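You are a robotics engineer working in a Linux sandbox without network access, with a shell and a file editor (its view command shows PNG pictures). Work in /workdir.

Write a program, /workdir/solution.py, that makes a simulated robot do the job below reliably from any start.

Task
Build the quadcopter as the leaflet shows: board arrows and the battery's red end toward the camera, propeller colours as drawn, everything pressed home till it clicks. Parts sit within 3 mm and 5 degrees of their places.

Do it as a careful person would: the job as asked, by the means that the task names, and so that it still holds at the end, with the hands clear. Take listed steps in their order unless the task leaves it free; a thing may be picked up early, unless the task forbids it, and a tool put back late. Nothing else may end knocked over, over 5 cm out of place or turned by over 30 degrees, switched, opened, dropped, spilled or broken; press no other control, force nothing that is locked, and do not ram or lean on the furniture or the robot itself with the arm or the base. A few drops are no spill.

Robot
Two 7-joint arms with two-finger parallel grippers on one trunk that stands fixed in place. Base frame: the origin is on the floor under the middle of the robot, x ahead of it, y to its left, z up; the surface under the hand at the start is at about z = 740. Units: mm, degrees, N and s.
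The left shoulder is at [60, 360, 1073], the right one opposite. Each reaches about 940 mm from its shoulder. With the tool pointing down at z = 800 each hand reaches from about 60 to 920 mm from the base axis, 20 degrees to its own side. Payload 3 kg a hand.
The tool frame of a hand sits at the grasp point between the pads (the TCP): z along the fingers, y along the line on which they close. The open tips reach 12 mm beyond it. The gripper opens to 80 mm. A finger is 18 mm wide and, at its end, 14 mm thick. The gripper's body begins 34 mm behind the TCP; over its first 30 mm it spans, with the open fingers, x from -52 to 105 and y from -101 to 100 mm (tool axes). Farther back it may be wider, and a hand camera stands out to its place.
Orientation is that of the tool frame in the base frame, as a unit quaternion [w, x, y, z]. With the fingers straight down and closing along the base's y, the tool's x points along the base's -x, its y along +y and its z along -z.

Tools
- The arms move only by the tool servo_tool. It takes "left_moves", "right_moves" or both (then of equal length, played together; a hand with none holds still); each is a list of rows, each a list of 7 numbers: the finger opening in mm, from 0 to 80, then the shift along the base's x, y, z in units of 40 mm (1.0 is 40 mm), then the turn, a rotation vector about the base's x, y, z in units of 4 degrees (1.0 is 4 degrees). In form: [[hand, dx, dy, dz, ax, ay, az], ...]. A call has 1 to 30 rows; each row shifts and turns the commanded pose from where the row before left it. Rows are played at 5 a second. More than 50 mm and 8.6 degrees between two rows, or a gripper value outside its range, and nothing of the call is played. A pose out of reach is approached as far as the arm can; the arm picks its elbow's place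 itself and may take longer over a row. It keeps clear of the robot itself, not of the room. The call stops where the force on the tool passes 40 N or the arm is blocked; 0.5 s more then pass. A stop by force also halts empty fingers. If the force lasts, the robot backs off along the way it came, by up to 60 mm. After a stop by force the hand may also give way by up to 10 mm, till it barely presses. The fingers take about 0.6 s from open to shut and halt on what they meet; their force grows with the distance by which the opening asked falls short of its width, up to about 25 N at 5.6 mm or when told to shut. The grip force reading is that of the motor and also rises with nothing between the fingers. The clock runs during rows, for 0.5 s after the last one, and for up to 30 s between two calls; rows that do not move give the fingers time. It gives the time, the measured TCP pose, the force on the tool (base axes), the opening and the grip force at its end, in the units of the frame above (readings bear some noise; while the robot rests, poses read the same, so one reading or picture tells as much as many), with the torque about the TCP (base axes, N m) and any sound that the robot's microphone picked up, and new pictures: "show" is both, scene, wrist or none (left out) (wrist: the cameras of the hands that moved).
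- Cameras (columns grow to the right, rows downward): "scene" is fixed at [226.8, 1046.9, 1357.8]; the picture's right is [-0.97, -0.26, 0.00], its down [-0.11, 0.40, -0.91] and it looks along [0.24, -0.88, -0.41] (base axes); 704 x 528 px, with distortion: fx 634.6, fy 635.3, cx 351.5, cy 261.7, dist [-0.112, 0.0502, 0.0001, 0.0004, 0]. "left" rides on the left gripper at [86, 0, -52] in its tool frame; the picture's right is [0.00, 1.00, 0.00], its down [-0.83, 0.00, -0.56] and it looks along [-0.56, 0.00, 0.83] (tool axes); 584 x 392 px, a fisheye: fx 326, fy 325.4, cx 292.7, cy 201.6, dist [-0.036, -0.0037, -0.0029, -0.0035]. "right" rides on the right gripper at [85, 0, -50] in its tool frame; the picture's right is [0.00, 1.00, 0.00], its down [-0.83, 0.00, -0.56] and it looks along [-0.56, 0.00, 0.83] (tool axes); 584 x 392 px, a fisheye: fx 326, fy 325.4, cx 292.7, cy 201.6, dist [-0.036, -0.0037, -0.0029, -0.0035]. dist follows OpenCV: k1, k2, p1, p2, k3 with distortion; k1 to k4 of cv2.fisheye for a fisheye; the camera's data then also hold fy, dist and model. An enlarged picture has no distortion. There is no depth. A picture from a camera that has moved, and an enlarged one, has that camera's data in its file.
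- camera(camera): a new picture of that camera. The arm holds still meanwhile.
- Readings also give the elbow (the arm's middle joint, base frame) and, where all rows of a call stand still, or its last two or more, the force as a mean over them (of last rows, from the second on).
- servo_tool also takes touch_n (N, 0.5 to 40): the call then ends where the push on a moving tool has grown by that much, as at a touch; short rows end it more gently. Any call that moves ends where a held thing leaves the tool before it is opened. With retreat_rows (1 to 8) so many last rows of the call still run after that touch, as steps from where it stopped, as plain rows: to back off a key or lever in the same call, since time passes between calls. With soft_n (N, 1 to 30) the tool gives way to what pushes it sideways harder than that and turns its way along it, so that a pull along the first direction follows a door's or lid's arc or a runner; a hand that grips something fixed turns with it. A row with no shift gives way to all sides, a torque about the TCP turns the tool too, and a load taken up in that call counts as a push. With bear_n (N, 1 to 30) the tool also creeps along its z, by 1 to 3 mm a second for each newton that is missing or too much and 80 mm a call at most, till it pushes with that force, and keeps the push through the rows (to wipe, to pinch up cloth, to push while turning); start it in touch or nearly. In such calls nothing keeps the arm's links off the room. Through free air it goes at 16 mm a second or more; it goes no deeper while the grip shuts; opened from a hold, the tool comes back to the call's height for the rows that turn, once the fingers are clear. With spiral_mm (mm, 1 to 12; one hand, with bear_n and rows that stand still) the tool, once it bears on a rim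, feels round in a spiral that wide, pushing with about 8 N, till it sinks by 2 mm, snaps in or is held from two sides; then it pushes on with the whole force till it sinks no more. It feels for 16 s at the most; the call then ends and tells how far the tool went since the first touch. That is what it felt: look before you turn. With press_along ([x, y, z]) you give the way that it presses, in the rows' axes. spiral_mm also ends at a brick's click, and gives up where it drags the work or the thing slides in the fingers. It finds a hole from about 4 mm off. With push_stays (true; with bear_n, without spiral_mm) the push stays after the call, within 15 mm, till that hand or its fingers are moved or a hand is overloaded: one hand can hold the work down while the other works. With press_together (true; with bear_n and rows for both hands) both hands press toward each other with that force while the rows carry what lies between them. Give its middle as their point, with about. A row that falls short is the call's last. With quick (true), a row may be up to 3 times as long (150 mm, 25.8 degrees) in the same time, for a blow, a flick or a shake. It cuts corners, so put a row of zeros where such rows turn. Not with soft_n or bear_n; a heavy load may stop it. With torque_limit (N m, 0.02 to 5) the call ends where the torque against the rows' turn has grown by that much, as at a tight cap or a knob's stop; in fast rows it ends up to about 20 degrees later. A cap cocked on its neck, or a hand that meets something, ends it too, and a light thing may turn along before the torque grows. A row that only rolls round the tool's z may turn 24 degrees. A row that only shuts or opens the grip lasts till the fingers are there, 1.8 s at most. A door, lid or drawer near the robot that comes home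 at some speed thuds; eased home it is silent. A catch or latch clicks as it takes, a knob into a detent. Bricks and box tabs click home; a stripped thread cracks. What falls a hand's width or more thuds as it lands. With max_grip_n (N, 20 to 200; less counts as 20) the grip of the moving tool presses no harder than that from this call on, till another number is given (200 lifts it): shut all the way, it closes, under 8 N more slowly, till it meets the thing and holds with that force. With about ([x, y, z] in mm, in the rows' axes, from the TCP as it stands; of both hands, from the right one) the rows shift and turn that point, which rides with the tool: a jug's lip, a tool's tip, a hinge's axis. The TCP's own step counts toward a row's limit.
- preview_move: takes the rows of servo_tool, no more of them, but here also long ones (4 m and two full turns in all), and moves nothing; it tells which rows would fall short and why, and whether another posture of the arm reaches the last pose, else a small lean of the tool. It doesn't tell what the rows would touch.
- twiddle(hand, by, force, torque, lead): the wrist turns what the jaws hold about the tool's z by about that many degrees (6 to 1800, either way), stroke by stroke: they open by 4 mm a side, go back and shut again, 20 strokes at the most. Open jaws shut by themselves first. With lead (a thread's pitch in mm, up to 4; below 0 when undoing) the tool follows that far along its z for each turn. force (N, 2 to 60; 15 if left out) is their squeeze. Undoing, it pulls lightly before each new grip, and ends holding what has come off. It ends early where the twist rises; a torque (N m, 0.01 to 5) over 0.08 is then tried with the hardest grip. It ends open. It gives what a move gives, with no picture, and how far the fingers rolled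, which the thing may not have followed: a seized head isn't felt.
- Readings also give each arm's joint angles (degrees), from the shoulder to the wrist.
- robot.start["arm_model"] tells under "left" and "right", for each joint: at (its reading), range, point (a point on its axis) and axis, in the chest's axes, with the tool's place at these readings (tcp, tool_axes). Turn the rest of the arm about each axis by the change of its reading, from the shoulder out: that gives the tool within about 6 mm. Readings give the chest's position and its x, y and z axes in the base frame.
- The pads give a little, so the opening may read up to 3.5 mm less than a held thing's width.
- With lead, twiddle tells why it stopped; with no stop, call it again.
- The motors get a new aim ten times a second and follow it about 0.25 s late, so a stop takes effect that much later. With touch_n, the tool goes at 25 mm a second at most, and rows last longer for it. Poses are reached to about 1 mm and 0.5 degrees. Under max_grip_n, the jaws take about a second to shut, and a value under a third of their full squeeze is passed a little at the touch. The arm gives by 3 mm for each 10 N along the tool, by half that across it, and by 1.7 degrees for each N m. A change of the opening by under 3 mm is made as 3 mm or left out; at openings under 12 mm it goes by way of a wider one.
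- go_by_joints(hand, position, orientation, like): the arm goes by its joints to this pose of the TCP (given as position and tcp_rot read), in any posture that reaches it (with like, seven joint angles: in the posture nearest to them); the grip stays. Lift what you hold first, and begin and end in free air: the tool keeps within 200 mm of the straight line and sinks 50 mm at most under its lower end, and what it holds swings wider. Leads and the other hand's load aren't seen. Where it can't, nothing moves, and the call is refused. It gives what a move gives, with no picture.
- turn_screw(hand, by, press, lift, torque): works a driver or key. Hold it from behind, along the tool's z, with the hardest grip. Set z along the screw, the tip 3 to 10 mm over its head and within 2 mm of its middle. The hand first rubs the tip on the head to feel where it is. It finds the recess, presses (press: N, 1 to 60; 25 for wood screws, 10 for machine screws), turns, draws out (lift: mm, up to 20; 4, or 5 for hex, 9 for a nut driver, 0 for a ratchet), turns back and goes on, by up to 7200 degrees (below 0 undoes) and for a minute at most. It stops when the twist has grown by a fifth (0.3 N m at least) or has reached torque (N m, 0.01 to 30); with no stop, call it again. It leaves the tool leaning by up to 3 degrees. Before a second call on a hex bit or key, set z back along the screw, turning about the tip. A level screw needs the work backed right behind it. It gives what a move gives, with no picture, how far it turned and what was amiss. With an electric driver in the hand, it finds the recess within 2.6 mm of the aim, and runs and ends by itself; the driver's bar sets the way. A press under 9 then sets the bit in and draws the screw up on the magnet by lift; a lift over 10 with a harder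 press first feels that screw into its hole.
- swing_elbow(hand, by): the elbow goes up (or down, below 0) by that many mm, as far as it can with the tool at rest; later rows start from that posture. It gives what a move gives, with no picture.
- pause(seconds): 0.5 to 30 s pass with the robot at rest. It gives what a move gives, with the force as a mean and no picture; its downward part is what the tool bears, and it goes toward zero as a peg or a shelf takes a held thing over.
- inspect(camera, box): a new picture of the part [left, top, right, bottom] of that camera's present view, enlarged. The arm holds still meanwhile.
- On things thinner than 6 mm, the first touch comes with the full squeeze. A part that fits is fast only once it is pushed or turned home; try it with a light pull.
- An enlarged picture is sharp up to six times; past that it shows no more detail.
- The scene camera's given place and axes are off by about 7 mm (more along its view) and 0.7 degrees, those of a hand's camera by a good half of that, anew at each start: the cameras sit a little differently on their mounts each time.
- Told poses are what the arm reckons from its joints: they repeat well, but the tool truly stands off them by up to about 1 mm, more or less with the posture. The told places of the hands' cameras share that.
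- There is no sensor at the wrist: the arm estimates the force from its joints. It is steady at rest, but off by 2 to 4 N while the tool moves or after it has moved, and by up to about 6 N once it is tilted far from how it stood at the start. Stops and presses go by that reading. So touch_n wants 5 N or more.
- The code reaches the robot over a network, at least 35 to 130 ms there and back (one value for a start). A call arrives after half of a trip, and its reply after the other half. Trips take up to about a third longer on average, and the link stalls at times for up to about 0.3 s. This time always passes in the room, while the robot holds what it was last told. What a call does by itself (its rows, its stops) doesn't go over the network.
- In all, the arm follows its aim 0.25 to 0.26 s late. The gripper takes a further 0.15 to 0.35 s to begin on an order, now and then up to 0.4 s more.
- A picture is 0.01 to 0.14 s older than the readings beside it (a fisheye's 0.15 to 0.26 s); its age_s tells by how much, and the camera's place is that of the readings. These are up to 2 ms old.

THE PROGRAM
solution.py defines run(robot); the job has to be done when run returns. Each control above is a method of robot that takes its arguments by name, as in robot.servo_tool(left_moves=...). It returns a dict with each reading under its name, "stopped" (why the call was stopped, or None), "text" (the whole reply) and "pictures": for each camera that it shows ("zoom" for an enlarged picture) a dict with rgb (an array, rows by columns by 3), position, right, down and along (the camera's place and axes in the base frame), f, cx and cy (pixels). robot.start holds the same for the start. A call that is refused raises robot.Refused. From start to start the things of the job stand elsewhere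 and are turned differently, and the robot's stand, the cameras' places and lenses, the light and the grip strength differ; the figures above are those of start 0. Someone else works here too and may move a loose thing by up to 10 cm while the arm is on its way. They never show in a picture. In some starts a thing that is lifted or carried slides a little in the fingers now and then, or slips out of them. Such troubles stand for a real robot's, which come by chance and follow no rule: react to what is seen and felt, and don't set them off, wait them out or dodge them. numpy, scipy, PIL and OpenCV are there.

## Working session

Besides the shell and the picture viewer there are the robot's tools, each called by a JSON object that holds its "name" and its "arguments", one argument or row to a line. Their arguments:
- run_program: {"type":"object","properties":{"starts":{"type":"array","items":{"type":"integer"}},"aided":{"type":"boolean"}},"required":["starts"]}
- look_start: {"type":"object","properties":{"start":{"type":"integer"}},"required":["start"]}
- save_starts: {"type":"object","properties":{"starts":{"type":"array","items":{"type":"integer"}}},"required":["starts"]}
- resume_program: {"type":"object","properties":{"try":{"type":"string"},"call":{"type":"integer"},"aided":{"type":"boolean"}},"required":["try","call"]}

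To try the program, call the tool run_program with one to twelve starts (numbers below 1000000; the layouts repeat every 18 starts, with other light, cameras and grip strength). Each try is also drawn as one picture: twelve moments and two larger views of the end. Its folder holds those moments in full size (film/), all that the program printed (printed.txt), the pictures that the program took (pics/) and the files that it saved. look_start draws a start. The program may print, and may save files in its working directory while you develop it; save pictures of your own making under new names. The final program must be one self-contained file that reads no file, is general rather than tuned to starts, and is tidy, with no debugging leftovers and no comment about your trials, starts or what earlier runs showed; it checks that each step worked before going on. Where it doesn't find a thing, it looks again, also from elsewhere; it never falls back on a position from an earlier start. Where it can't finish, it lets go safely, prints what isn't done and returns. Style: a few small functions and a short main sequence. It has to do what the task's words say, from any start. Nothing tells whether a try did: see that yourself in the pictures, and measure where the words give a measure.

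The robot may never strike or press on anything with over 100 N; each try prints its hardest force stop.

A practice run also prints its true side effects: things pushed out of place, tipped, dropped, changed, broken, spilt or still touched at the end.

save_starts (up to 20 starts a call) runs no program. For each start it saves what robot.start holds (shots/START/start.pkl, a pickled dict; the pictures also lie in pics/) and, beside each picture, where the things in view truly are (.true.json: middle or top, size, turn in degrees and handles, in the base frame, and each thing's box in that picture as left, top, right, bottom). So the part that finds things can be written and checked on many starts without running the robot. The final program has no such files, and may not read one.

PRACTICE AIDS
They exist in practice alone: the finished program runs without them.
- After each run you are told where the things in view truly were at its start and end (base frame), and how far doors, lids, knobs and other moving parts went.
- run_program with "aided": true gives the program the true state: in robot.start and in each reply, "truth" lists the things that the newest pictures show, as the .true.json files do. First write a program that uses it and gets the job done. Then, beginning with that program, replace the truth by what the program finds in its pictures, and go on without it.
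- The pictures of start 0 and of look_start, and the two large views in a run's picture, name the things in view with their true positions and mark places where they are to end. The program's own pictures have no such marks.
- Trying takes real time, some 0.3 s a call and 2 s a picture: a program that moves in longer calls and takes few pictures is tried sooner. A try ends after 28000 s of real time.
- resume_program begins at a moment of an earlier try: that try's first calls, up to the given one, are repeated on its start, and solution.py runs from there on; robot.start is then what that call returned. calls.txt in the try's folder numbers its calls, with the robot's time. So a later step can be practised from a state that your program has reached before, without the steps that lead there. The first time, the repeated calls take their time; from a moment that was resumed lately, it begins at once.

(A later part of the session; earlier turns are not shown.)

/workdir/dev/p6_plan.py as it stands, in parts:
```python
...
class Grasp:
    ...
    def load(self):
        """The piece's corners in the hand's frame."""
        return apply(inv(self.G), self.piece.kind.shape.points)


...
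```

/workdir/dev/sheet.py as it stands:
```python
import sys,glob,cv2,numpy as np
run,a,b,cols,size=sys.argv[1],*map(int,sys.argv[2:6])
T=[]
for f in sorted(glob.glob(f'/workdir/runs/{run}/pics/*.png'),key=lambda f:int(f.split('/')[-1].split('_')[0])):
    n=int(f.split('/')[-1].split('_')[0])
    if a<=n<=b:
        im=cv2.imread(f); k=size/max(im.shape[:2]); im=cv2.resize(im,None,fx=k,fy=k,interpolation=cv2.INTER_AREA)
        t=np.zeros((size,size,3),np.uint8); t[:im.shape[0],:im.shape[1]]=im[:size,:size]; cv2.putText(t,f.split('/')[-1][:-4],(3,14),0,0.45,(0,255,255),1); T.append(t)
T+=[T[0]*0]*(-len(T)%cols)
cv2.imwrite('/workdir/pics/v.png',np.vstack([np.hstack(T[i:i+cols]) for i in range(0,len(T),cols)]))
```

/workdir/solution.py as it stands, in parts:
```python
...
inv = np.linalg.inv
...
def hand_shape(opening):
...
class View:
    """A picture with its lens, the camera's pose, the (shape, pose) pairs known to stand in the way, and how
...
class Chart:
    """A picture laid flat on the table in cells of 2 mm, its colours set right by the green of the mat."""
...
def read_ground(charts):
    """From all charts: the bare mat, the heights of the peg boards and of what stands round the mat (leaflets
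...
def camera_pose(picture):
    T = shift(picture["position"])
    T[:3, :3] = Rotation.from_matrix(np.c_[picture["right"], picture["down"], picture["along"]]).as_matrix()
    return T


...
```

View /workdir/runs/060_start2042/film.png

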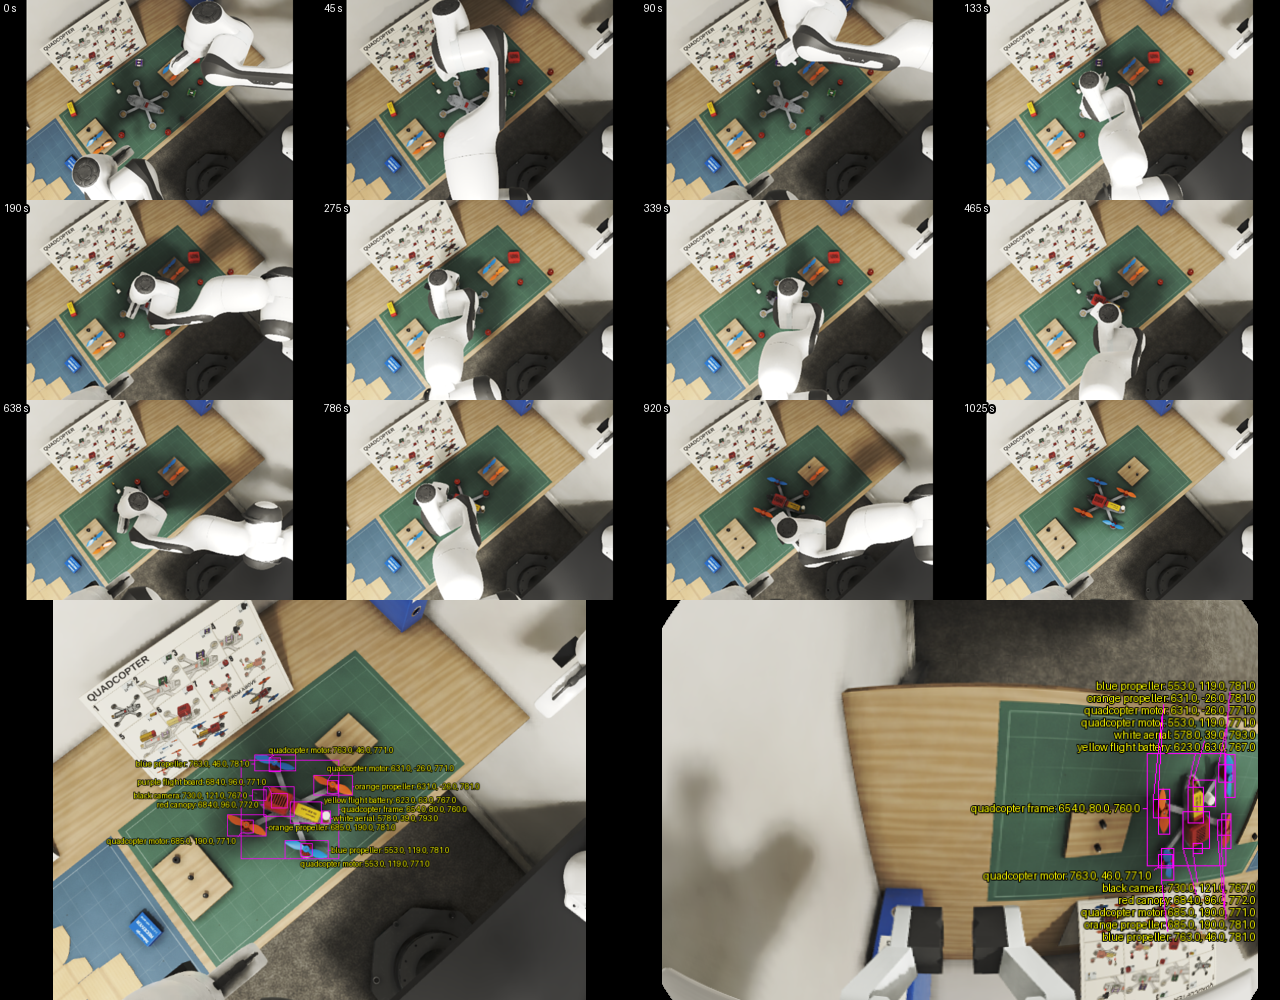

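```bash
cd /workdir/dev; python3 sheet.py 060_start2042 418 462 8 230; cp /workdir/pics/v.png /workdir/pics/v2042.png; python3 sheet.py 060_start2045 236 290 8 230; cp /workdir/pics/v.png /workdir/pics/v2045.png; python3 - <<'E'
import glob,json,numpy as np
for f in sorted(glob.glob('/workdir/runs/060_start2042/pics/*.json')):
    n=int(f.split('/')[-1].split('_')[0])
    if 395<=n<=470:
        d=json.load(open(f)); print(f.split('/')[-1],np.round(d['position']),np.round(d['along'],2),np.round(d['right'],2))
E
sed -n 375,425p /workdir/runs/060_start2042/calls.txt | awk '{printf "%s:%s:%s  ", $1,$2,$4} END {print ""}'; grep -c "go_by\|swing" /workdir/runs/060_*/calls.txt; grep -l "forearm on" /workdir/runs/*/printed.txt /workdir/runs/*/trace.txt
```

```text
400_zoom.json [704. 108. 885.] [ 0.38 -0.41 -0.83] [0.74 0.68 0.  ]
403_zoom.json [ 496. -448.  825.] [ 0.13  0.81 -0.57] [-0.99  0.16  0.01]
413_zoom.json [620. 115. 822.] [ 0.55  0.61 -0.57] [-0.74  0.67  0.  ]
414_zoom.json [621. 115. 822.] [ 0.55  0.61 -0.57] [-0.74  0.67  0.  ]
418_zoom.json [619. 116. 808.] [ 0.55  0.6  -0.57] [-0.74  0.68  0.  ]
419_zoom.json [619. 116. 808.] [ 0.55  0.6  -0.57] [-0.74  0.68  0.  ]
425_zoom.json [618. 117. 798.] [ 0.56  0.6  -0.58] [-0.73  0.68  0.  ]
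428_zoom.json [617. 116. 840.] [ 0.56  0.59 -0.58] [-0.73  0.68  0.  ]
429_zoom.json [618. 116. 840.] [ 0.56  0.59 -0.58] [-0.73  0.68  0.  ]
431_zoom.json [614. 122. 822.] [ 0.6   0.56 -0.57] [-0.68  0.73  0.  ]
439_zoom.json [612. 121. 850.] [ 0.61  0.56 -0.57] [-0.68  0.73 -0.  ]
446_right.json [ 398. -224. 1009.] [ 0.41  0.17 -0.9 ] [-0.38  0.93 -0.  ]
449_zoom.json [885. 138. 869.] [-0.38  0.01 -0.92] [-0.04 -1.    0.  ]
459_zoom.json [590.   1. 839.] [-0.33 -0.18 -0.93] [ 0.47 -0.88  0.  ]
464_zoom.json [535. -28. 897.] [ 0.09  0.04 -0.99] [ 0.47 -0.88  0.  ]
375:618.0:servo_tool  376:619.0:servo_tool  377:620.0:servo_tool  378:622.0:servo_tool  379:624.0:servo_tool  380:624.1:inspect  381:627.4:servo_tool  382:629.2:servo_tool  383:629.4:inspect  384:630.6:inspect  385:633.2:servo_tool  386:633.3:inspect  387:635.6:servo_tool  388:637.7:servo_tool  389:639.7:servo_tool  390:641.7:servo_tool  391:643.1:servo_tool  392:644.7:servo_tool  393:644.8:inspect  394:650.2:servo_tool  395:653.2:servo_tool  396:654.8:go_by_joints  397:656.1:go_by_joints  398:657.5:go_by_joints  399:659.5:servo_tool  400:659.7:camera  401:664.5:servo_tool  402:671.2:servo_tool  403:671.3:inspect  404:673.0:servo_tool  405:674.0:servo_tool  406:675.0:servo_tool  407:677.0:servo_tool  408:678.6:servo_tool  409:679.6:servo_tool  410:681.2:servo_tool  411:685.9:servo_tool  412:686.0:inspect  413:689.1:servo_tool  414:690.1:servo_tool  415:691.9:servo_tool  416:694.3:servo_tool  417:694.4:inspect  418:696.2:servo_tool  419:698.2:servo_tool  420:699.8:servo_tool  421:701.0:servo_tool  422:702.6:servo_tool  423:708.0:servo_tool  424:709.2:go_by_joints  425:710.4:go_by_joints  
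/workdir/runs/060_start2036/calls.txt:1
/workdir/runs/060_start2037/calls.txt:3
/workdir/runs/060_start2038/calls.txt:2
/workdir/runs/060_start2039/calls.txt:4
/workdir/runs/060_start2040/calls.txt:0
/workdir/runs/060_start2041/calls.txt:4
/workdir/runs/060_start2042/calls.txt:8
/workdir/runs/060_start2043/calls.txt:4
/workdir/runs/060_start2044/calls.txt:5
/workdir/runs/060_start2045/calls.txt:2
/workdir/runs/060_start2046/calls.txt:11
/workdir/runs/060_start2047/calls.txt:4
/workdir/runs/010_start7/printed.txt
/workdir/runs/060_start2042/printed.txt
/workdir/runs/017_start8/trace.txt
```

View /workdir/pics/v2042.png

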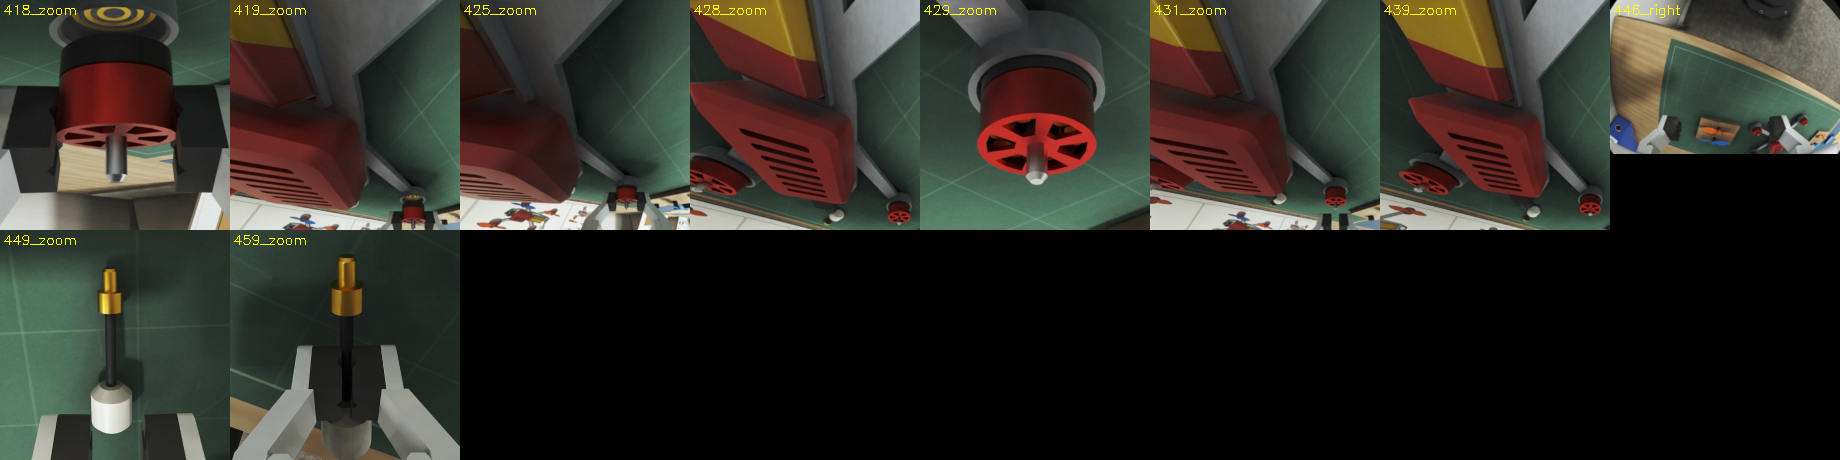

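View /workdir/pics/v2045.png

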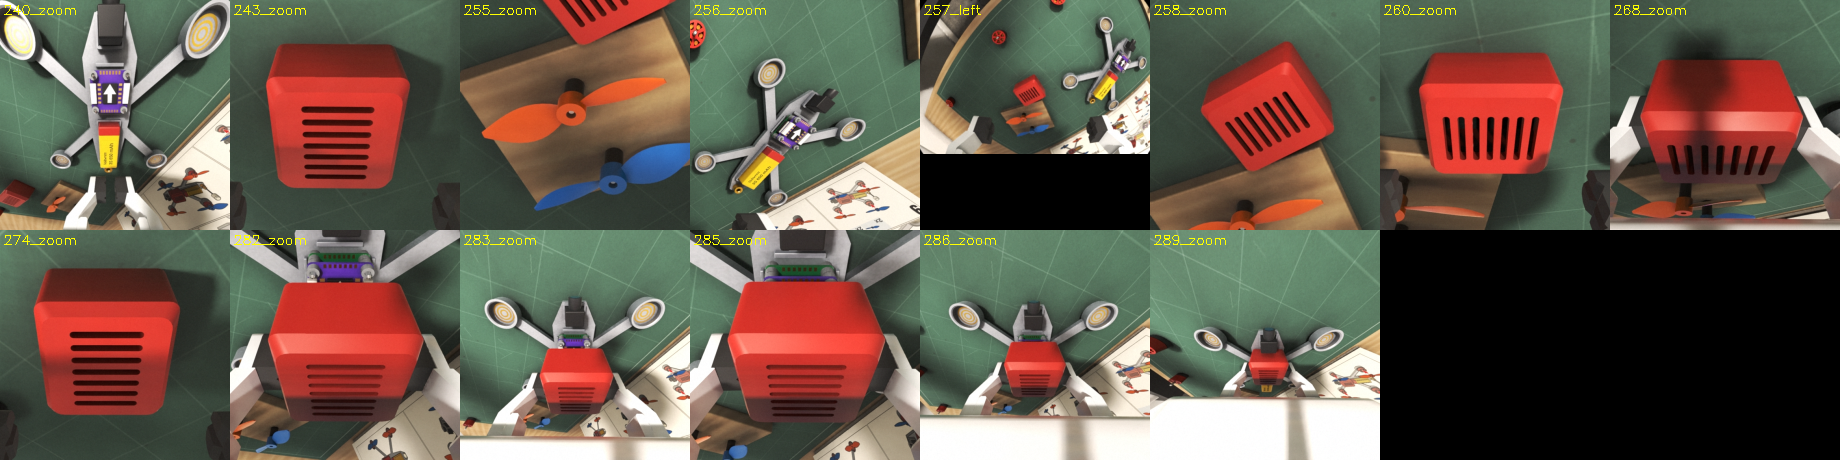

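```bash
cd /workdir/dev; timeout 200 python3 - <<'E'
import json,glob,cv2,numpy as np,sys
sys.dont_write_bytecode=True
sys.path.insert(0,'/workdir'); import solution as S
for run in ('060_start2042','057_start2024'):
    fs=[f for f in sorted(glob.glob(f'/workdir/runs/{run}/pics/*.png')) if 'zoom' not in f and 0<int(f.split('/')[-1][:3])<100][1:9]
    charts=[]
    for f in fs:
        d=json.load(open(f[:-3]+'json')); d.setdefault('f',d.get('fx'))
        rgb=cv2.imread(f)[...,::-1].copy(); T=S.camera_pose(d)
        m=np.eye(4); m[:3,:3]=np.array([[0,1,0],[-.83,0,-.56],[-.56,0,.83]]).T; m[:3,3]=86,0,-52
        hand=T@S.inv(m)@S.TOOL
        charts.append(S.Chart(S.View(rgb,d,T,[(S.hand_shape(80),hand)])))
    mat,ground,wall=S.read_ground(charts)
    print(run,[f.split('/')[-1] for f in fs],'right wall',min([y for y in -wall if y>0],default=None),'left wall',min([y for y in wall if y>0],default=None))
E
cmp ../solution.py ../dev_bak_060/final_060.py && echo same
```

```text
060_start2042 ['023_left.png', '044_left.png', '050_left.png', '054_left.png', '068_right.png', '070_right.png', '073_right.png', '075_right.png'] right wall 541.5 left wall None
057_start2024 ['021_left.png', '039_left.png', '045_left.png', '049_left.png', '063_right.png', '065_right.png', '068_right.png', '070_right.png'] right wall 547.5 left wall None
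same
```

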